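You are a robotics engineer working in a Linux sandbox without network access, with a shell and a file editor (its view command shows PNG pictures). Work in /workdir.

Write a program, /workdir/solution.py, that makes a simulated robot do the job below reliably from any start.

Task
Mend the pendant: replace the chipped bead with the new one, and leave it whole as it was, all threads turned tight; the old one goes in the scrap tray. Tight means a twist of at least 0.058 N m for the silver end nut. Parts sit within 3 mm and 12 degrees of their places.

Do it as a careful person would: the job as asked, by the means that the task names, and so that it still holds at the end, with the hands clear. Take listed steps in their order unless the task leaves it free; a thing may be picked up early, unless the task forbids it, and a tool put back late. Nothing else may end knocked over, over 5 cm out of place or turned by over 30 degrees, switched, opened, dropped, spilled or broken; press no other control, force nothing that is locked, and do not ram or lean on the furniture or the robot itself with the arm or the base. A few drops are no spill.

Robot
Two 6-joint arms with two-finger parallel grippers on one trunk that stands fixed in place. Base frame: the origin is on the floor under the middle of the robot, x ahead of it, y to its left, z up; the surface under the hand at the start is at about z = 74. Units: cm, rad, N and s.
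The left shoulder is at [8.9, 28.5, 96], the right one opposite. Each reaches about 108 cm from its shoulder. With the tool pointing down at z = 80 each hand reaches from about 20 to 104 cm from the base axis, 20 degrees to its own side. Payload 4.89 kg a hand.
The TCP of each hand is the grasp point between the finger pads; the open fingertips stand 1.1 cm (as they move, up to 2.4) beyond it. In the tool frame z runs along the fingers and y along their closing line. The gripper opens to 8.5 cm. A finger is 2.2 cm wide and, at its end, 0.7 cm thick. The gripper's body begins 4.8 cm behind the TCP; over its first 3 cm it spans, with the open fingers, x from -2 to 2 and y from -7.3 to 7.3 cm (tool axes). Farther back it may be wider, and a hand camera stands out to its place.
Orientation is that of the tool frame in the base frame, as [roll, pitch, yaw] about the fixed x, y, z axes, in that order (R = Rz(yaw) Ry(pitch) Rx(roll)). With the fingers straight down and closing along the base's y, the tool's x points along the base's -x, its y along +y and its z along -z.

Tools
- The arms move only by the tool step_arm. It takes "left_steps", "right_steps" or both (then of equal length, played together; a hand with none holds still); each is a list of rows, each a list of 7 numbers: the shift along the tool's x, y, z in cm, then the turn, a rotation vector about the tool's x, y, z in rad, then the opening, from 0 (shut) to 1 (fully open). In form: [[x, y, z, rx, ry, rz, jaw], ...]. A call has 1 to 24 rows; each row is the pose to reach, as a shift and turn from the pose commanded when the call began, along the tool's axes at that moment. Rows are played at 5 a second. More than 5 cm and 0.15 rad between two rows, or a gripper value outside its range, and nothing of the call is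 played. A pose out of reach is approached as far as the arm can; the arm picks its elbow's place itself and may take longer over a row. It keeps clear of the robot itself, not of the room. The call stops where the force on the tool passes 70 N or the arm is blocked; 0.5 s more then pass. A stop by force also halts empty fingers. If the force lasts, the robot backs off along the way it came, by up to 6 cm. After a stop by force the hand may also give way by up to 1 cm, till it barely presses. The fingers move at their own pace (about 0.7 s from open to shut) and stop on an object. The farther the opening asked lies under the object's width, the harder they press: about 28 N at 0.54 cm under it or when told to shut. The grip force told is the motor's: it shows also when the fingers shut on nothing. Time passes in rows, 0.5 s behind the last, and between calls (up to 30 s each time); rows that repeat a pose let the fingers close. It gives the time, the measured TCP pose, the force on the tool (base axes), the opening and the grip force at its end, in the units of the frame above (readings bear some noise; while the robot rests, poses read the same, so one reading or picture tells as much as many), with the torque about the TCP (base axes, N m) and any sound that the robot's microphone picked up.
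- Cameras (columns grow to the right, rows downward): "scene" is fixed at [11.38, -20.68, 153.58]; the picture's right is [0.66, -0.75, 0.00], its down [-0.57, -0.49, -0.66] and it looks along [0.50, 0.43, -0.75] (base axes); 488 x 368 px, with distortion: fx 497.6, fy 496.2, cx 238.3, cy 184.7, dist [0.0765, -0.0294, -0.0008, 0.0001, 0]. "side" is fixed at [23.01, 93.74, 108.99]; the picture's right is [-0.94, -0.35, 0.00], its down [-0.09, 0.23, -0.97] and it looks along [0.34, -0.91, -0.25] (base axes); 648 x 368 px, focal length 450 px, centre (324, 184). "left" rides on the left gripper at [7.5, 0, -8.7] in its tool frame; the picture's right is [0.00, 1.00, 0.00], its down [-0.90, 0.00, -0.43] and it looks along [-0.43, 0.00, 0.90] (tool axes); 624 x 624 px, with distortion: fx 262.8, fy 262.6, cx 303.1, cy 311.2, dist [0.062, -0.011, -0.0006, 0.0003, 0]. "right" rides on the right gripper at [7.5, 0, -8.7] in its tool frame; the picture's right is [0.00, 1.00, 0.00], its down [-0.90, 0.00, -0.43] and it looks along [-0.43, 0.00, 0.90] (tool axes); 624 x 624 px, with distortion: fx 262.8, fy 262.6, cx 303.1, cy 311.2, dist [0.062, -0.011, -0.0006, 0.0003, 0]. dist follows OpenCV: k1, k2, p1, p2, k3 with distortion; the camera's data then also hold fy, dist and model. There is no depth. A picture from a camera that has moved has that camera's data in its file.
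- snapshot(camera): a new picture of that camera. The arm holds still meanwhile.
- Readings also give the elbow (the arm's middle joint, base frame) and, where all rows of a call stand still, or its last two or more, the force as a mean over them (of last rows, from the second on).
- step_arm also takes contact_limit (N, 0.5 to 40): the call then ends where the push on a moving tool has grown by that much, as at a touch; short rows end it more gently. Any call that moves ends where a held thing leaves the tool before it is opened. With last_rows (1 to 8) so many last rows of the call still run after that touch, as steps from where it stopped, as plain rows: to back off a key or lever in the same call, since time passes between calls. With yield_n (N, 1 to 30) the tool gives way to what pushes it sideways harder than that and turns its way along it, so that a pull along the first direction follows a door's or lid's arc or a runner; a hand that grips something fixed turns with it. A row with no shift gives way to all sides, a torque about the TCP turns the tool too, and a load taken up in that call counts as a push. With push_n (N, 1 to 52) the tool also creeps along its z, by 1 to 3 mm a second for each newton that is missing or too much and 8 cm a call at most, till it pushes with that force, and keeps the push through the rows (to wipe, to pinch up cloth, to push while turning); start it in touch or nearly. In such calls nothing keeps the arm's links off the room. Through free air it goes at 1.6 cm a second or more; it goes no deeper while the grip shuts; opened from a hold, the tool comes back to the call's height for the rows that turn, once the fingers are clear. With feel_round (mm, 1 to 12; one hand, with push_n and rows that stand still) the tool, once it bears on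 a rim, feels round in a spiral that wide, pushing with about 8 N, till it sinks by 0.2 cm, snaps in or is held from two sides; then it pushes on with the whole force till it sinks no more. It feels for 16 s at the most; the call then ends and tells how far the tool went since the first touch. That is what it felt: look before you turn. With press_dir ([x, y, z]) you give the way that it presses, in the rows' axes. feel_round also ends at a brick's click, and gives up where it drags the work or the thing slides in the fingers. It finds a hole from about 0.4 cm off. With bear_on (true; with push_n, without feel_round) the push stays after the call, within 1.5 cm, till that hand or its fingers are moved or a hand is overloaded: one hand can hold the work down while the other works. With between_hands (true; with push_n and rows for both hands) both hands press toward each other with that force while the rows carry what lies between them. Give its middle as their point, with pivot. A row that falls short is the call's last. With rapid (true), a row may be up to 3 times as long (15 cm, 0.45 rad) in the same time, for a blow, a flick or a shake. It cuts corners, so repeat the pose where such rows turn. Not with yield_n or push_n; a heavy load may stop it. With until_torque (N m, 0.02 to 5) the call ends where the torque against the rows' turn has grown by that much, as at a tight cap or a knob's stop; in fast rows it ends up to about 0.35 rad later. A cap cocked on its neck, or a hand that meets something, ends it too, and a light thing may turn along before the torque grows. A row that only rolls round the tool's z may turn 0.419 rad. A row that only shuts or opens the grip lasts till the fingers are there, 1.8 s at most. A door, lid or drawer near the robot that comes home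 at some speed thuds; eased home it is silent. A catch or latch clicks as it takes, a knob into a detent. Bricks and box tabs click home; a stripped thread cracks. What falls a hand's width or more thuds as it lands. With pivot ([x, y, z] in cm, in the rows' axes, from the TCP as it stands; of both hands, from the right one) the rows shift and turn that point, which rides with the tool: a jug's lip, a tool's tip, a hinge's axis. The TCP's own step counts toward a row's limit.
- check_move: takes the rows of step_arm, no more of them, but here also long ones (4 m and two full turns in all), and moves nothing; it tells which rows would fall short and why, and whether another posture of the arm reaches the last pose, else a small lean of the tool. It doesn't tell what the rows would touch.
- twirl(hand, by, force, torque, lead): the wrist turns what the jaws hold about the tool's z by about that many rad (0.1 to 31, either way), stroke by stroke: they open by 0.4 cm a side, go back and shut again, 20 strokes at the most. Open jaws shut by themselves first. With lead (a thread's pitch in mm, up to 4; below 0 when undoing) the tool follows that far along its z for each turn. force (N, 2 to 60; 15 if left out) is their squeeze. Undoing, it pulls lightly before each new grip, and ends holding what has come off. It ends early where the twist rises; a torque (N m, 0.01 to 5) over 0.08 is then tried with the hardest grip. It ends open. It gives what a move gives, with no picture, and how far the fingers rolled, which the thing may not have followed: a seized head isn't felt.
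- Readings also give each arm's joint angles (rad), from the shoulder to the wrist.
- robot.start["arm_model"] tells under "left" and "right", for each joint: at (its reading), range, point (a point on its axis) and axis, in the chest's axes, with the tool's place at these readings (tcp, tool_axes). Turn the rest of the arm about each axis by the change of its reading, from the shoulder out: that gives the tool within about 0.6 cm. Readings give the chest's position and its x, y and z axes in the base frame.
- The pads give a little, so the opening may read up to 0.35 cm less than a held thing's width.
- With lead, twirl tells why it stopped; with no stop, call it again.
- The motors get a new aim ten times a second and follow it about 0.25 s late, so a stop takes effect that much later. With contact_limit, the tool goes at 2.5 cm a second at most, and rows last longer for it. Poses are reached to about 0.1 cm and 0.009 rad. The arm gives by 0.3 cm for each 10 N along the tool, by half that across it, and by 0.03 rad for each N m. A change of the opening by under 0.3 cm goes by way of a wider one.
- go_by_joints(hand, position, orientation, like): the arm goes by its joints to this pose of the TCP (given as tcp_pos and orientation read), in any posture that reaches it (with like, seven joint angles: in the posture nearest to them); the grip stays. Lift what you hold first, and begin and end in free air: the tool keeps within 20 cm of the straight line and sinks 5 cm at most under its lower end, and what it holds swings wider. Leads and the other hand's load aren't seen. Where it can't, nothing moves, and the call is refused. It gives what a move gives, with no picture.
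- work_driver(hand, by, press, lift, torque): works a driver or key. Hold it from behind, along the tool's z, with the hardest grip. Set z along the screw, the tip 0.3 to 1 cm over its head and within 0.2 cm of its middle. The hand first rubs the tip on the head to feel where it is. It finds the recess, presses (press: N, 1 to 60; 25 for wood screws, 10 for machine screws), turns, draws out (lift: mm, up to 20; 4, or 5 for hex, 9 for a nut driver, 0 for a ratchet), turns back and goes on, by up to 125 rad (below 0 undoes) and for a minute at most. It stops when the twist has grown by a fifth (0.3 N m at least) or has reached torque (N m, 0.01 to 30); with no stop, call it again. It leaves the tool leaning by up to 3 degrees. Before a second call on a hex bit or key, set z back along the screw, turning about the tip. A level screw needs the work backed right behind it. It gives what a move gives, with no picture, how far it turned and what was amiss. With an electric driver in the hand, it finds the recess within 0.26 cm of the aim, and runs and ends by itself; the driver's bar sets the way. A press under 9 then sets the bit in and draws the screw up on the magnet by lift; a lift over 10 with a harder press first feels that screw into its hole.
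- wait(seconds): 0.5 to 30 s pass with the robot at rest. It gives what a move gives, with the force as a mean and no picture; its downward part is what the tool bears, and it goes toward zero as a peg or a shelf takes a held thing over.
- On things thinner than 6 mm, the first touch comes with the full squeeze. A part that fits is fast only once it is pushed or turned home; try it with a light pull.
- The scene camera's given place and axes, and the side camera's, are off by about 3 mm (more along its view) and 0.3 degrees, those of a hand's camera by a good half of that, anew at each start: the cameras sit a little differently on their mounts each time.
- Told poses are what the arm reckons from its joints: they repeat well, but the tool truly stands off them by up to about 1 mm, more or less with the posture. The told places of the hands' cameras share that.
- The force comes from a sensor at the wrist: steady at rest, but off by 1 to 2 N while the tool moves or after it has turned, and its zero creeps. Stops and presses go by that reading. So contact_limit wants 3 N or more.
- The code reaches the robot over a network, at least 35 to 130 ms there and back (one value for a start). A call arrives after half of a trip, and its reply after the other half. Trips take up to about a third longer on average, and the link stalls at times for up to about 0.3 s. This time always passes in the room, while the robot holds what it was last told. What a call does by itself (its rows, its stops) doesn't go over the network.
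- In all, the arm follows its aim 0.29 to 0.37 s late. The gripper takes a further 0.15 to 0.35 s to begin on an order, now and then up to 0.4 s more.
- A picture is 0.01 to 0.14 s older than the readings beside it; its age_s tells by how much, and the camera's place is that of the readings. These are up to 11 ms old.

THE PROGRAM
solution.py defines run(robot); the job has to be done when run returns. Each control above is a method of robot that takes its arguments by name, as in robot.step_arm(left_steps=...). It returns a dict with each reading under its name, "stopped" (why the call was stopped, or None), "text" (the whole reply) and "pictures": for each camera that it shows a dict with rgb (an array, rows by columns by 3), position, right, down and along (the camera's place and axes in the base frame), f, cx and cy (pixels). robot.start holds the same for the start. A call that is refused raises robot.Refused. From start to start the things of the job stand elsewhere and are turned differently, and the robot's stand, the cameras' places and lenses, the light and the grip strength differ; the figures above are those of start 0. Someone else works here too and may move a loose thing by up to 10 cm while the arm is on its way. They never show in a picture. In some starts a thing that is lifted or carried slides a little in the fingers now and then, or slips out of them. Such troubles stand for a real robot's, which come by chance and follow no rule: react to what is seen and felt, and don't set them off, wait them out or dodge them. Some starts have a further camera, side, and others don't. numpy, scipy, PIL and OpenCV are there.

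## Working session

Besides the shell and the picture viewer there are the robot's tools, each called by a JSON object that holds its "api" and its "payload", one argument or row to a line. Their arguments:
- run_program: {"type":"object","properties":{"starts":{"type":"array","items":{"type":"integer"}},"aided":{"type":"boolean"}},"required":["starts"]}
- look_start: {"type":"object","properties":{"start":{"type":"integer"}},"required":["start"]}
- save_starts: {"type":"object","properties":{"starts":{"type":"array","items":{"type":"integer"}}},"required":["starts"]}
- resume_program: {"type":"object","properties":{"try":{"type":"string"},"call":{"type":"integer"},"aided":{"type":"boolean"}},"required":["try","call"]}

Start 0 reads:
time: 0.0
left_tcp_pos: [55.8, 38.94, 102.82]
left_orientation: [-3.142, 0.0, -3.141]
left_force: [0.0, 0.0, 0.0]
left_ft_torque: [0.0, 0.0, 0.0]
left_opening: 8.53
left_finger_force: 0.1
left_joint angles: [-0.211, 0.014, 0.0, 1.855, 1.868, 1.571, -0.209]
left_elbow: [6.7, 41.41, 138.48]
right_tcp_pos: [55.27, -9.2, 110.69]
right_orientation: [-3.141, 0.0, -3.14]
right_force: [0.0, 0.0, 0.0]
right_ft_torque: [0.0, 0.0, 0.0]
right_opening: 8.53
right_finger_force: 0.2
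right_joint angles: [0.36, 0.202, 0.0, 1.438, 1.641, 1.571, 0.358]
right_elbow: [13.77, -38.29, 137.59]
chest position: [0.0, -0.01, 96.0]
chest axes: [[1.0, 0.0, 0.0], [0.0, 1.0, 0.0], [0.0, 0.0, 1.0]]
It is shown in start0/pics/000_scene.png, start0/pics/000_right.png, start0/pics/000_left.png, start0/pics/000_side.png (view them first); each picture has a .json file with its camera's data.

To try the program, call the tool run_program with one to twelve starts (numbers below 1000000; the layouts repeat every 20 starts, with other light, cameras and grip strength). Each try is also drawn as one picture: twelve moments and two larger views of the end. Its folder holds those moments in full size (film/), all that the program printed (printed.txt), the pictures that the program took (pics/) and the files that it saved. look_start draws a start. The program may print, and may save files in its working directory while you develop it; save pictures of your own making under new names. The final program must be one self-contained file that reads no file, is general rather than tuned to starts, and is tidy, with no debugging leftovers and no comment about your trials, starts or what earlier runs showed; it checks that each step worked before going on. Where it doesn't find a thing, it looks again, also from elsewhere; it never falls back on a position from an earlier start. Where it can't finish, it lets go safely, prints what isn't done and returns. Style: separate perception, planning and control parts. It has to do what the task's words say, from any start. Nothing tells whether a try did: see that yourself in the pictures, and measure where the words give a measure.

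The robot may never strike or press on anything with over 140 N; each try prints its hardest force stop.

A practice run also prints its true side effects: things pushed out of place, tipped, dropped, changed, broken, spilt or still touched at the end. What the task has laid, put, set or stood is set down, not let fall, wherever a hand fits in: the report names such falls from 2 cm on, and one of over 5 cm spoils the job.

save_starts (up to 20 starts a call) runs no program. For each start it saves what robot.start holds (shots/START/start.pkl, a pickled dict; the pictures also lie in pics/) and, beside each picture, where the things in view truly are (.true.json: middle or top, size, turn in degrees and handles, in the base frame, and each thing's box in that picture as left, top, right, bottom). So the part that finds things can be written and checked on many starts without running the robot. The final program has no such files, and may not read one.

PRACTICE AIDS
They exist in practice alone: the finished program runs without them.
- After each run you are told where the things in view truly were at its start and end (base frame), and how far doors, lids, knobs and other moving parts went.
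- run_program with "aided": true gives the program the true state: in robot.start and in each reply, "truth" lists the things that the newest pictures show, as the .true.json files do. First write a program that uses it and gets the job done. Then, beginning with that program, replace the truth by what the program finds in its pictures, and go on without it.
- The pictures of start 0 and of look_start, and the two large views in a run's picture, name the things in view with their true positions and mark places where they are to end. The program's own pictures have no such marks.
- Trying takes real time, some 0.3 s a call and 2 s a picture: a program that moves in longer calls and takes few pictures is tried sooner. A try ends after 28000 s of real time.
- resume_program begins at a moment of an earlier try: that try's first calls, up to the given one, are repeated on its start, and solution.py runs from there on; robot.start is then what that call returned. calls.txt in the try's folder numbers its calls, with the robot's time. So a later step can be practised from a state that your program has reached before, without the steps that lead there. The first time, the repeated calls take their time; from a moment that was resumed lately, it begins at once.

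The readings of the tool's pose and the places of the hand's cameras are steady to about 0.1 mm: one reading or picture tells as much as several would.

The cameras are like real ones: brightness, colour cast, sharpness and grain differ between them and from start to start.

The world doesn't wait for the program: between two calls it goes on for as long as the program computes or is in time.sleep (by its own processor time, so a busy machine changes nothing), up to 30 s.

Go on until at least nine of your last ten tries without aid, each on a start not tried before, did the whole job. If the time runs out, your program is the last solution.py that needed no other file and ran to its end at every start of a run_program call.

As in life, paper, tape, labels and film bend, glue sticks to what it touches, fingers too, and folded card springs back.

```bash
cd /workdir; ls -laR . | head -50; cat start0/pics/*.json; nproc; free -g
```

```text
.:
total 16
drwxr-xr-x  4 agent agent 4096 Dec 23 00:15 .
drwxr-xr-x 22 root  root  4096 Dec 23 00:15 ..
drwxr-xr-x  2 agent agent 4096 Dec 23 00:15 pics
drwxr-xr-x  3 agent agent 4096 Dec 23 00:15 start0

./pics:
total 8
drwxr-xr-x 2 agent agent 4096 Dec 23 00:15 .
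drwxr-xr-x 4 agent agent 4096 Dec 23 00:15 ..

./start0:
total 12
drwxr-xr-x 3 agent agent 4096 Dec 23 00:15 .
drwxr-xr-x 4 agent agent 4096 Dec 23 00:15 ..
drwxr-xr-x 2 agent agent 4096 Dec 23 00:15 pics

./start0/pics:
total 1740
drwxr-xr-x 2 agent agent   4096 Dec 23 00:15 .
drwxr-xr-x 3 agent agent   4096 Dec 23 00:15 ..
-rw-r--r-- 1 agent agent    271 Jan  1  1970 000_left.json
-rw-r--r-- 1 agent agent 548571 Jan  1  1970 000_left.png
-rw-r--r-- 1 agent agent    270 Jan  1  1970 000_right.json
-rw-r--r-- 1 agent agent 551789 Jan  1  1970 000_right.png
-rw-r--r-- 1 agent agent    274 Jan  1  1970 000_scene.json
-rw-r--r-- 1 agent agent 272084 Jan  1  1970 000_scene.png
-rw-r--r-- 1 agent agent    194 Jan  1  1970 000_side.json
-rw-r--r-- 1 agent agent 376932 Jan  1  1970 000_side.png
{"position": [48.3, 38.98, 111.55], "right": [-0.0003, 1.0, -0.0008], "down": [0.9032, 0.0006, 0.4293], "along": [0.4293, -0.0005, -0.9032], "f": 262.8, "cx": 303.1, "cy": 311.2, "fy": 262.6, "dist": [0.062, -0.011, -0.0006, 0.0003, 0], "model": "radial", "age_s": 0.024}{"position": [47.82, -9.2, 119.44], "right": [-0.001, 1.0, -0.0011], "down": [0.9032, 0.0015, 0.4292], "along": [0.4292, -0.0006, -0.9032], "f": 262.8, "cx": 303.1, "cy": 311.2, "fy": 262.6, "dist": [0.062, -0.011, -0.0006, 0.0003, 0], "model": "radial", "age_s": 0.026}{"position": [11.38, -20.68, 153.58], "right": [0.656, -0.7548, 0.0], "down": [-0.5651, -0.4911, -0.663], "along": [0.5004, 0.4349, -0.7487], "f": 497.6, "cx": 238.3, "cy": 184.7, "fy": 496.2, "dist": [0.0765, -0.0294, -0.0008, 0.0001, 0], "model": "radial", "age_s": 0.041}{"position": [23.01, 93.74, 108.99], "right": [-0.938, -0.3466, 0.0], "down": [-0.0852, 0.2306, -0.9693], "along": [0.336, -0.9092, -0.2459], "f": 450.5, "cx": 324.0, "cy": 184.0, "age_s":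 0.04}2
               total        used        free      shared  buff/cache   available
Mem:               3           0           3           0           0           3
Swap:              0           0           0
```

View /workdir/start0/pics/000_scene.png

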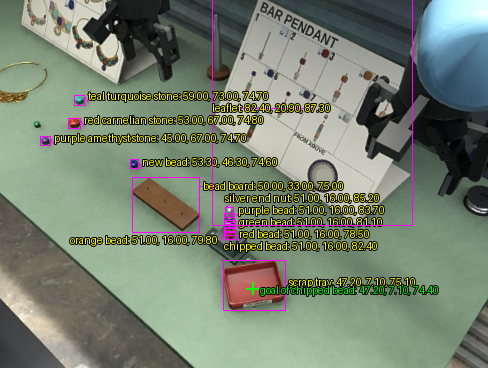

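View /workdir/start0/pics/000_right.png

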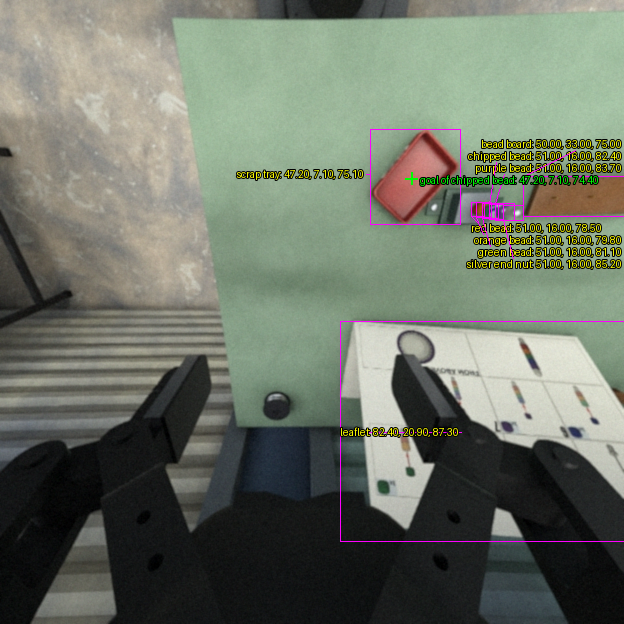

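View /workdir/start0/pics/000_left.png

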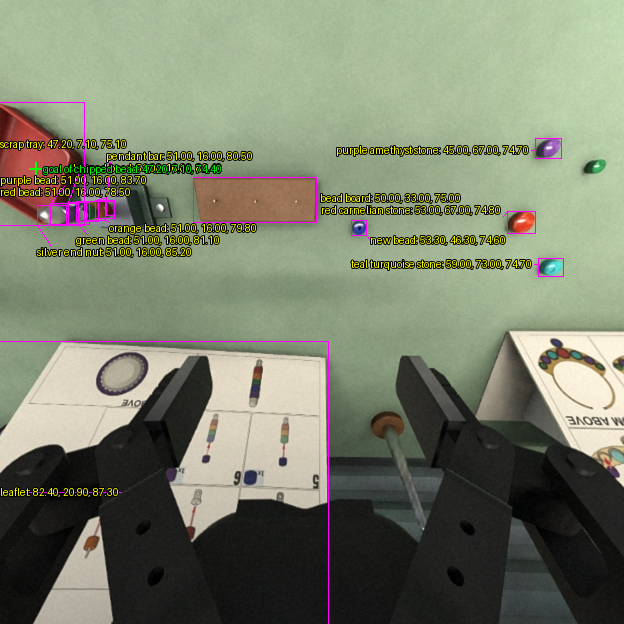

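View /workdir/start0/pics/000_side.png

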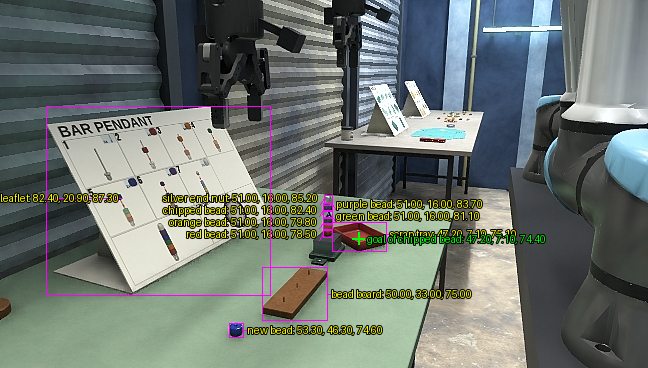

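{"api": "save_starts", "payload": {
  "starts": [0,1,2,3,4,5,6,7,8,9,10,11,12,13,14,15,16,17,18,19]
}}

```text
shots/0: start.pkl, pics/000_scene.true.json, pics/000_right.true.json, pics/000_left.true.json, pics/000_side.true.json
shots/1: start.pkl, pics/000_scene.true.json, pics/000_right.true.json, pics/000_left.true.json, pics/000_side.true.json
shots/2: start.pkl, pics/000_scene.true.json, pics/000_right.true.json, pics/000_left.true.json, pics/000_side.true.json
shots/3: start.pkl, pics/000_scene.true.json, pics/000_right.true.json, pics/000_left.true.json, pics/000_side.true.json
shots/4: start.pkl, pics/000_scene.true.json, pics/000_right.true.json, pics/000_left.true.json, pics/000_side.true.json
shots/5: start.pkl, pics/000_scene.true.json, pics/000_right.true.json, pics/000_left.true.json, pics/000_side.true.json
shots/6: start.pkl, pics/000_scene.true.json, pics/000_right.true.json, pics/000_left.true.json, pics/000_side.true.json
shots/7: start.pkl, pics/000_scene.true.json, pics/000_right.true.json, pics/000_left.true.json, pics/000_side.true.json
shots/8: start.pkl, pics/000_scene.true.json, pics/000_right.true.json, pics/000_left.true.json, pics/000_side.true.json
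shots/9: start.pkl, pics/000_scene.true.json, pics/000_right.true.json, pics/000_left.true.json, pics/000_side.true.json
shots/10: start.pkl, pics/000_scene.true.json, pics/000_right.true.json, pics/000_left.true.json, pics/000_side.true.json
shots/11: start.pkl, pics/000_scene.true.json, pics/000_right.true.json, pics/000_left.true.json, pics/000_side.true.json
shots/12: start.pkl, pics/000_scene.true.json, pics/000_right.true.json, pics/000_left.true.json, pics/000_side.true.json
shots/13: start.pkl, pics/000_scene.true.json, pics/000_right.true.json, pics/000_left.true.json, pics/000_side.true.json
shots/14: start.pkl, pics/000_scene.true.json, pics/000_right.true.json, pics/000_left.true.json, pics/000_side.true.json
shots/15: start.pkl, pics/000_scene.true.json, pics/000_right.true.json, pics/000_left.true.json, pics/000_side.true.json
shots/16: start.pkl, pics/000_scene.true.json, pics/000_right.true.json, pics/000_left.true.json, pics/000_side.true.json
shots/17: start.pkl, pics/000_scene.true.json, pics/000_right.true.json, pics/000_left.true.json, pics/000_side.true.json
shots/18: start.pkl, pics/000_scene.true.json, pics/000_right.true.json, pics/000_left.true.json, pics/000_side.true.json
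shots/19: start.pkl, pics/000_scene.true.json, pics/000_right.true.json, pics/000_left.true.json, pics/000_side.true.json
```

```bash
cd /workdir; ls shots/0/pics shots/1/pics; cat shots/0/pics/000_scene.true.json; echo; cat shots/0/pics/000_left.true.json; python3 -c "
import pickle
s=pickle.load(open('shots/0/start.pkl','rb'))
for k,v in s.items():
    if k=='pictures':
        for c,p in v.items(): print(c,{a:(b.shape if a=='rgb' else b) for a,b in p.items()})
    else: print(k,repr(v))
import cv2,scipy,numpy;print(cv2.__version__,scipy.__version__,numpy.__version__)
"; pip list 2>/dev/null; which gcc g++ cc
```

```text
shots/0/pics:
000_left.json
000_left.png
000_left.true.json
000_right.json
000_right.png
000_right.true.json
000_scene.json
000_scene.png
000_scene.true.json
000_side.json
000_side.png
000_side.true.json

shots/1/pics:
000_left.json
000_left.png
000_left.true.json
000_right.json
000_right.png
000_right.true.json
000_scene.json
000_scene.png
000_scene.true.json
000_side.json
000_side.png
000_side.true.json
{"time_s": 0.0, "things": [{"name": "red bead", "centre": [51.0, 16.0, 78.5], "size": [1.8, 1.7, 1.3], "yaw": -90.0, "tilt": 0, "foot_top_z": [77.9, 79.2], "box": [225, 232, 235, 239]}, {"name": "orange bead", "centre": [51.0, 16.0, 79.8], "size": [1.8, 1.7, 1.3], "yaw": -90.0, "tilt": 0, "foot_top_z": [79.2, 80.5], "box": [224, 228, 235, 235]}, {"name": "green bead", "centre": [51.0, 16.0, 81.1], "size": [1.8, 1.7, 1.3], "yaw": -90.0, "tilt": 0, "foot_top_z": [80.5, 81.8], "box": [224, 224, 235, 231]}, {"name": "new bead", "centre": [53.3, 46.3, 74.6], "size": [1.8, 1.7, 1.3], "yaw": -14.0, "tilt": 0, "foot_top_z": [74.0, 75.3], "box": [130, 159, 138, 168]}, {"name": "purple bead", "centre": [51.0, 16.0, 83.7], "size": [1.8, 1.7, 1.3], "yaw": -90.0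, "tilt": 0, "foot_top_z": [83.1, 84.4], "box": [224, 213, 234, 222]}, {"name": "silver end nut", "centre": [51.0, 16.0, 85.2], "size": [1.5, 1.4, 1.7], "yaw": -90.0, "tilt": 0, "foot_top_z": [84.4, 86.1], "box": [225, 207, 233, 217]}, {"name": "chipped bead", "centre": [51.0, 16.0, 82.4], "size": [1.8, 1.7, 1.3], "yaw": -90.0, "tilt": 0, "foot_top_z": [81.8, 83.1], "box": [224, 220, 235, 227]}, {"name": "barp scrap", "top": [47.2, 7.1, 74.4], "size": [9.4, 6.9], "yaw": -38.0}, {"name": "bead board", "centre": [50.0, 33.0, 75.0], "size": [15.0, 5.0, 2.0], "yaw": -90.0, "tilt": 0, "foot_top_z": [74.0, 76.0], "box": [132, 177, 199, 232]}, {"name": "pendant bar", "centre": [51.0, 16.0, 80.5], "size": [1.6, 1.6, 9.1], "yaw": -90.0, "tilt": 0, "foot_top_z": [76.0, 85.1]}, {"name": "leaflet", "centre": [82.4, 20.9, 87.3], "size": [42.0, 19.3, 26.5], "yaw": -94.0, "tilt": 0, "foot_top_z": [74.0, 100.5], "box": [212, -5, 412, 225]}, {"name": "red carnelian stone", "centre": [53.0, 67.0, 74.8], "size": [2.6, 2.6, 1.5], "yaw": -90.0, "tilt": 0, "foot_top_z": [74.0, 75.5], "box": [68, 118, 80, 128]}, {"name": "scrap tray", "centre": [47.2, 7.1, 75.1], "size": [10.0, 7.5, 2.2], "yaw": -38.0, "tilt": 0, "foot_top_z": [74.0, 76.2], "box": [223, 260, 285, 310]}, {"name": "purple amethyst stone", "centre": [45.0, 67.0, 74.7], "size": [1.8, 1.8, 1.4], "yaw": -90.0, "tilt": 0, "foot_top_z": [74.0, 75.4], "box": [40, 136, 50, 145]}, {"name": "teal turquoise stone", "centre": [59.0, 73.0, 74.7], "size": [2.2, 2.2, 1.5], "yaw": -90.0, "tilt": 0, "foot_top_z": [74.0, 75.5], "box": [74, 95, 84, 105]}]}
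{"time_s": 0.0, "things": [{"name": "red bead", "centre": [51.0, 16.0, 78.5], "size": [1.8, 1.7, 1.3], "yaw": -90.0, "tilt": 0, "foot_top_z": [77.9, 79.2], "box": [95, 200, 114, 218]}, {"name": "orange bead", "centre": [51.0, 16.0, 79.8], "size": [1.8, 1.7, 1.3], "yaw": -90.0, "tilt": 0, "foot_top_z": [79.2, 80.5], "box": [86, 201, 105, 220]}, {"name": "green bead", "centre": [51.0, 16.0, 81.1], "size": [1.8, 1.7, 1.3], "yaw": -90.0, "tilt": 0, "foot_top_z": [80.5, 81.8], "box": [76, 201, 98, 221]}, {"name": "new bead", "centre": [53.3, 46.3, 74.6], "size": [1.8, 1.7, 1.3], "yaw": -14.0, "tilt": 0, "foot_top_z": [74.0, 75.3], "box": [351, 220, 366, 235]}, {"name": "purple bead", "centre": [51.0, 16.0, 83.7], "size": [1.8, 1.7, 1.3], "yaw": -90.0, "tilt": 0, "foot_top_z": [83.1, 84.4], "box": [50, 203, 78, 224]}, {"name": "silver end nut", "centre": [51.0, 16.0, 85.2], "size": [1.5, 1.4, 1.7], "yaw": -90.0, "tilt": 0, "foot_top_z": [84.4, 86.1], "box": [37, 205, 66, 225]}, {"name": "chipped bead", "centre": [51.0, 16.0, 82.4], "size": [1.8, 1.7, 1.3], "yaw": -90.0, "tilt": 0, "foot_top_z": [81.8, 83.1], "box": [68, 202, 89, 224]}, {"name": "barp scrap", "top": [47.2, 7.1, 74.4], "size": [9.4, 6.9], "yaw": -38.0}, {"name": "bead board", "centre": [50.0, 33.0, 75.0], "size": [15.0, 5.0, 2.0], "yaw": -90.0, "tilt": 0, "foot_top_z": [74.0, 76.0], "box": [193, 177, 316, 222]}, {"name": "pendant bar", "centre": [51.0, 16.0, 80.5], "size": [1.6, 1.6, 9.1], "yaw": -90.0, "tilt": 0, "foot_top_z": [76.0, 85.1], "box": [106, 201, 114, 215]}, {"name": "leaflet", "centre": [82.4, 20.9, 87.3], "size": [42.0, 19.3, 26.5], "yaw": -94.0, "tilt": 0, "foot_top_z": [74.0, 100.5], "box": [-26, 341, 328, 640]}, {"name": "red carnelian stone", "centre": [53.0, 67.0, 74.8], "size": [2.6, 2.6, 1.5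], "yaw": -90.0, "tilt": 0, "foot_top_z": [74.0, 75.5], "box": [507, 211, 535, 233]}, {"name": "scrap tray", "centre": [47.2, 7.1, 75.1], "size": [10.0, 7.5, 2.2], "yaw": -38.0, "tilt": 0, "foot_top_z": [74.0, 76.2], "box": [-24, 102, 84, 225]}, {"name": "purple amethyst stone", "centre": [45.0, 67.0, 74.7], "size": [1.8, 1.8, 1.4], "yaw": -90.0, "tilt": 0, "foot_top_z": [74.0, 75.4], "box": [535, 138, 561, 158]}, {"name": "teal turquoise stone", "centre": [59.0, 73.0, 74.7], "size": [2.2, 2.2, 1.5], "yaw": -90.0, "tilt": 0, "foot_top_z": [74.0, 75.5], "box": [538, 258, 563, 276]}]}stopped None
text 'time: 0.0\nleft_tcp_pos: [55.8, 38.94, 102.82]\nleft_orientation: [-3.142, 0.0, -3.141]\nleft_force: [0.0, 0.0, 0.0]\nleft_ft_torque: [0.0, 0.0, 0.0]\nleft_opening: 8.53\nleft_finger_force: 0.1\nleft_joint angles: [-0.211, 0.014, 0.0, 1.855, 1.868, 1.571, -0.209]\nleft_elbow: [6.7, 41.41, 138.48]\nright_tcp_pos: [55.27, -9.2, 110.69]\nright_orientation: [-3.141, 0.0, -3.14]\nright_force: [0.0, 0.0, 0.0]\nright_ft_torque: [0.0, 0.0, 0.0]\nright_opening: 8.53\nright_finger_force: 0.2\nright_joint angles: [0.36, 0.202, 0.0, 1.438, 1.641, 1.571, 0.358]\nright_elbow: [13.77, -38.29, 137.59]\nchest position: [0.0, -0.01, 96.0]\nchest axes: [[1.0, 0.0, 0.0], [0.0, 1.0, 0.0], [0.0, 0.0, 1.0]]'
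time 0.0
left_tcp_pos [55.8, 38.94, 102.82]
left_orientation [-3.142, 0.0, -3.141]
left_force [0.0, 0.0, 0.0]
left_ft_torque [0.0, 0.0, 0.0]
left_opening 8.53
left_finger_force 0.1
left_joint angles [-0.211, 0.014, 0.0, 1.855, 1.868, 1.571, -0.209]
left_elbow [6.7, 41.41, 138.48]
right_tcp_pos [55.27, -9.2, 110.69]
right_orientation [-3.141, 0.0, -3.14]
right_force [0.0, 0.0, 0.0]
right_ft_torque [0.0, 0.0, 0.0]
right_opening 8.53
right_finger_force 0.2
right_joint angles [0.36, 0.202, 0.0, 1.438, 1.641, 1.571, 0.358]
right_elbow [13.77, -38.29, 137.59]
chest position [0.0, -0.01, 96.0]
chest axes [[1.0, 0.0, 0.0], [0.0, 1.0, 0.0], [0.0, 0.0, 1.0]]
scene {'position': array([ 11.38, -20.68, 153.58]), 'right': array([ 0.656 , -0.7548,  0.    ]), 'down': array([-0.5651, -0.4911, -0.663 ]), 'along': array([ 0.5004,  0.4349, -0.7487]), 'f': 497.6, 'cx': 238.3, 'cy': 184.7, 'fy': 496.2, 'dist': array([ 0.0765, -0.0294, -0.0008,  0.0001,  0.    ]), 'model': 'radial', 'age_s': 0.041, 'rgb': (368, 488, 3)}
right {'position': array([ 47.82,  -9.2 , 119.44]), 'right': array([-0.001 ,  1.    , -0.0011]), 'down': array([0.9032, 0.0015, 0.4292]), 'along': array([ 4.292e-01, -6.000e-04, -9.032e-01]), 'f': 262.8, 'cx': 303.1, 'cy': 311.2, 'fy': 262.6, 'dist': array([ 0.062 , -0.011 , -0.0006,  0.0003,  0.    ]), 'model': 'radial', 'age_s': 0.026, 'rgb': (624, 624, 3)}
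left {'position': array([ 48.3 ,  38.98, 111.55]), 'right': array([-3.e-04,  1.e+00, -8.e-04]), 'down': array([9.032e-01, 6.000e-04, 4.293e-01]), 'along': array([ 4.293e-01, -5.000e-04, -9.032e-01]), 'f': 262.8, 'cx': 303.1, 'cy': 311.2, 'fy': 262.6, 'dist': array([ 0.062 , -0.011 , -0.0006,  0.0003,  0.    ]), 'model': 'radial', 'age_s': 0.024, 'rgb': (624, 624, 3)}
side {'position': array([ 23.01,  93.74, 108.99]), 'right': array([-0.938 , -0.3466,  0.    ]), 'down': array([-0.0852,  0.2306, -0.9693]), 'along': array([ 0.336 , -0.9092, -0.2459]), 'f': 450.5, 'cx': 324.0, 'cy': 184.0, 'age_s': 0.04, 'rgb': (368, 648, 3)}
arm_model {'left': {'at': [-0.21031, 0.01326, 0.0, 1.85459, 1.86803, 1.57115, -0.21014], 'range': [[-2.96706, 2.96706], [-1.65806, 1.95477], [0.0, 0.0], [0.03491, 2.86234], [-1.15192, 4.76475], [-2.96706, 2.96706], [-3.05433, 3.05433]], 'point': [[6.0, 42.0, 0.0], [8.88, 28.5, 0.0], [8.88, 28.5, 0.0], [6.7, 41.43, 42.5], [43.36, 49.26, 31.02], [46.01, 36.84, 31.02], [55.79, 38.93, 21.02]], 'axis': [[0.0, 0.0, -1.0], [-0.2088, 0.978, 0.0], [0.0, 0.0, 0.0], [-0.2088, 0.978, 0.0], [0.2088, -0.978, 0.0], [0.978, 0.2088, 0.0001], [0.0, -0.0004, 1.0]], 'slides': [False, False, False, False, False, False, False], 'tcp': [55.79, 38.94, 6.81], 'tool_axes': [[-1.0, -0.0002, 0.0], [-0.0002, 1.0, 0.0004], [0.0, 0.0004, -1.0]]}, 'right': {'at': [0.35919, 0.20281, 0.0, 1.43798, 1.64061, 1.57097, 0.35832], 'range': [[-2.96706, 2.96706], [-1.65806, 1.95477], [0.0, 0.0], [0.03491, 2.86234], [-1.15192, 4.76475], [-2.96706, 2.96706], [-3.05433, 3.05433]], 'point': [[6.0, -42.0, 0.0], [1.15, -29.08, 0.0], [1.15, -29.08, 0.0], [13.77, -38.34, 41.63], [50.38, -24.59, 38.89], [45.91, -12.7, 38.89], [55.28, -9.19, 28.89]], 'axis': [[0.0, 0.0, 1.0], [-0.3515, 0.9362, 0.0], [0.0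, 0.0, 0.0], [-0.3515, 0.9362, 0.0], [0.3515, -0.9362, 0.0], [-0.9362, -0.3515, 0.0001], [-0.0001, -0.0002, -1.0]], 'slides': [False, False, False, False, False, False, False], 'tcp': [55.27, -9.19, 14.68], 'tool_axes': [[-1.0, -0.0009, 0.0001], [-0.0009, 1.0, -0.0002], [-0.0001, -0.0002, -1.0]]}}
4.12.0 1.16.1 2.3.5which: no gcc in (/usr/local/sbin:/usr/local/bin:/usr/sbin:/usr/bin:/sbin:/bin)
which: no g++ in (/usr/local/sbin:/usr/local/bin:/usr/sbin:/usr/bin:/sbin:/bin)
which: no cc in (/usr/local/sbin:/usr/local/bin:/usr/sbin:/usr/bin:/sbin:/bin)
```

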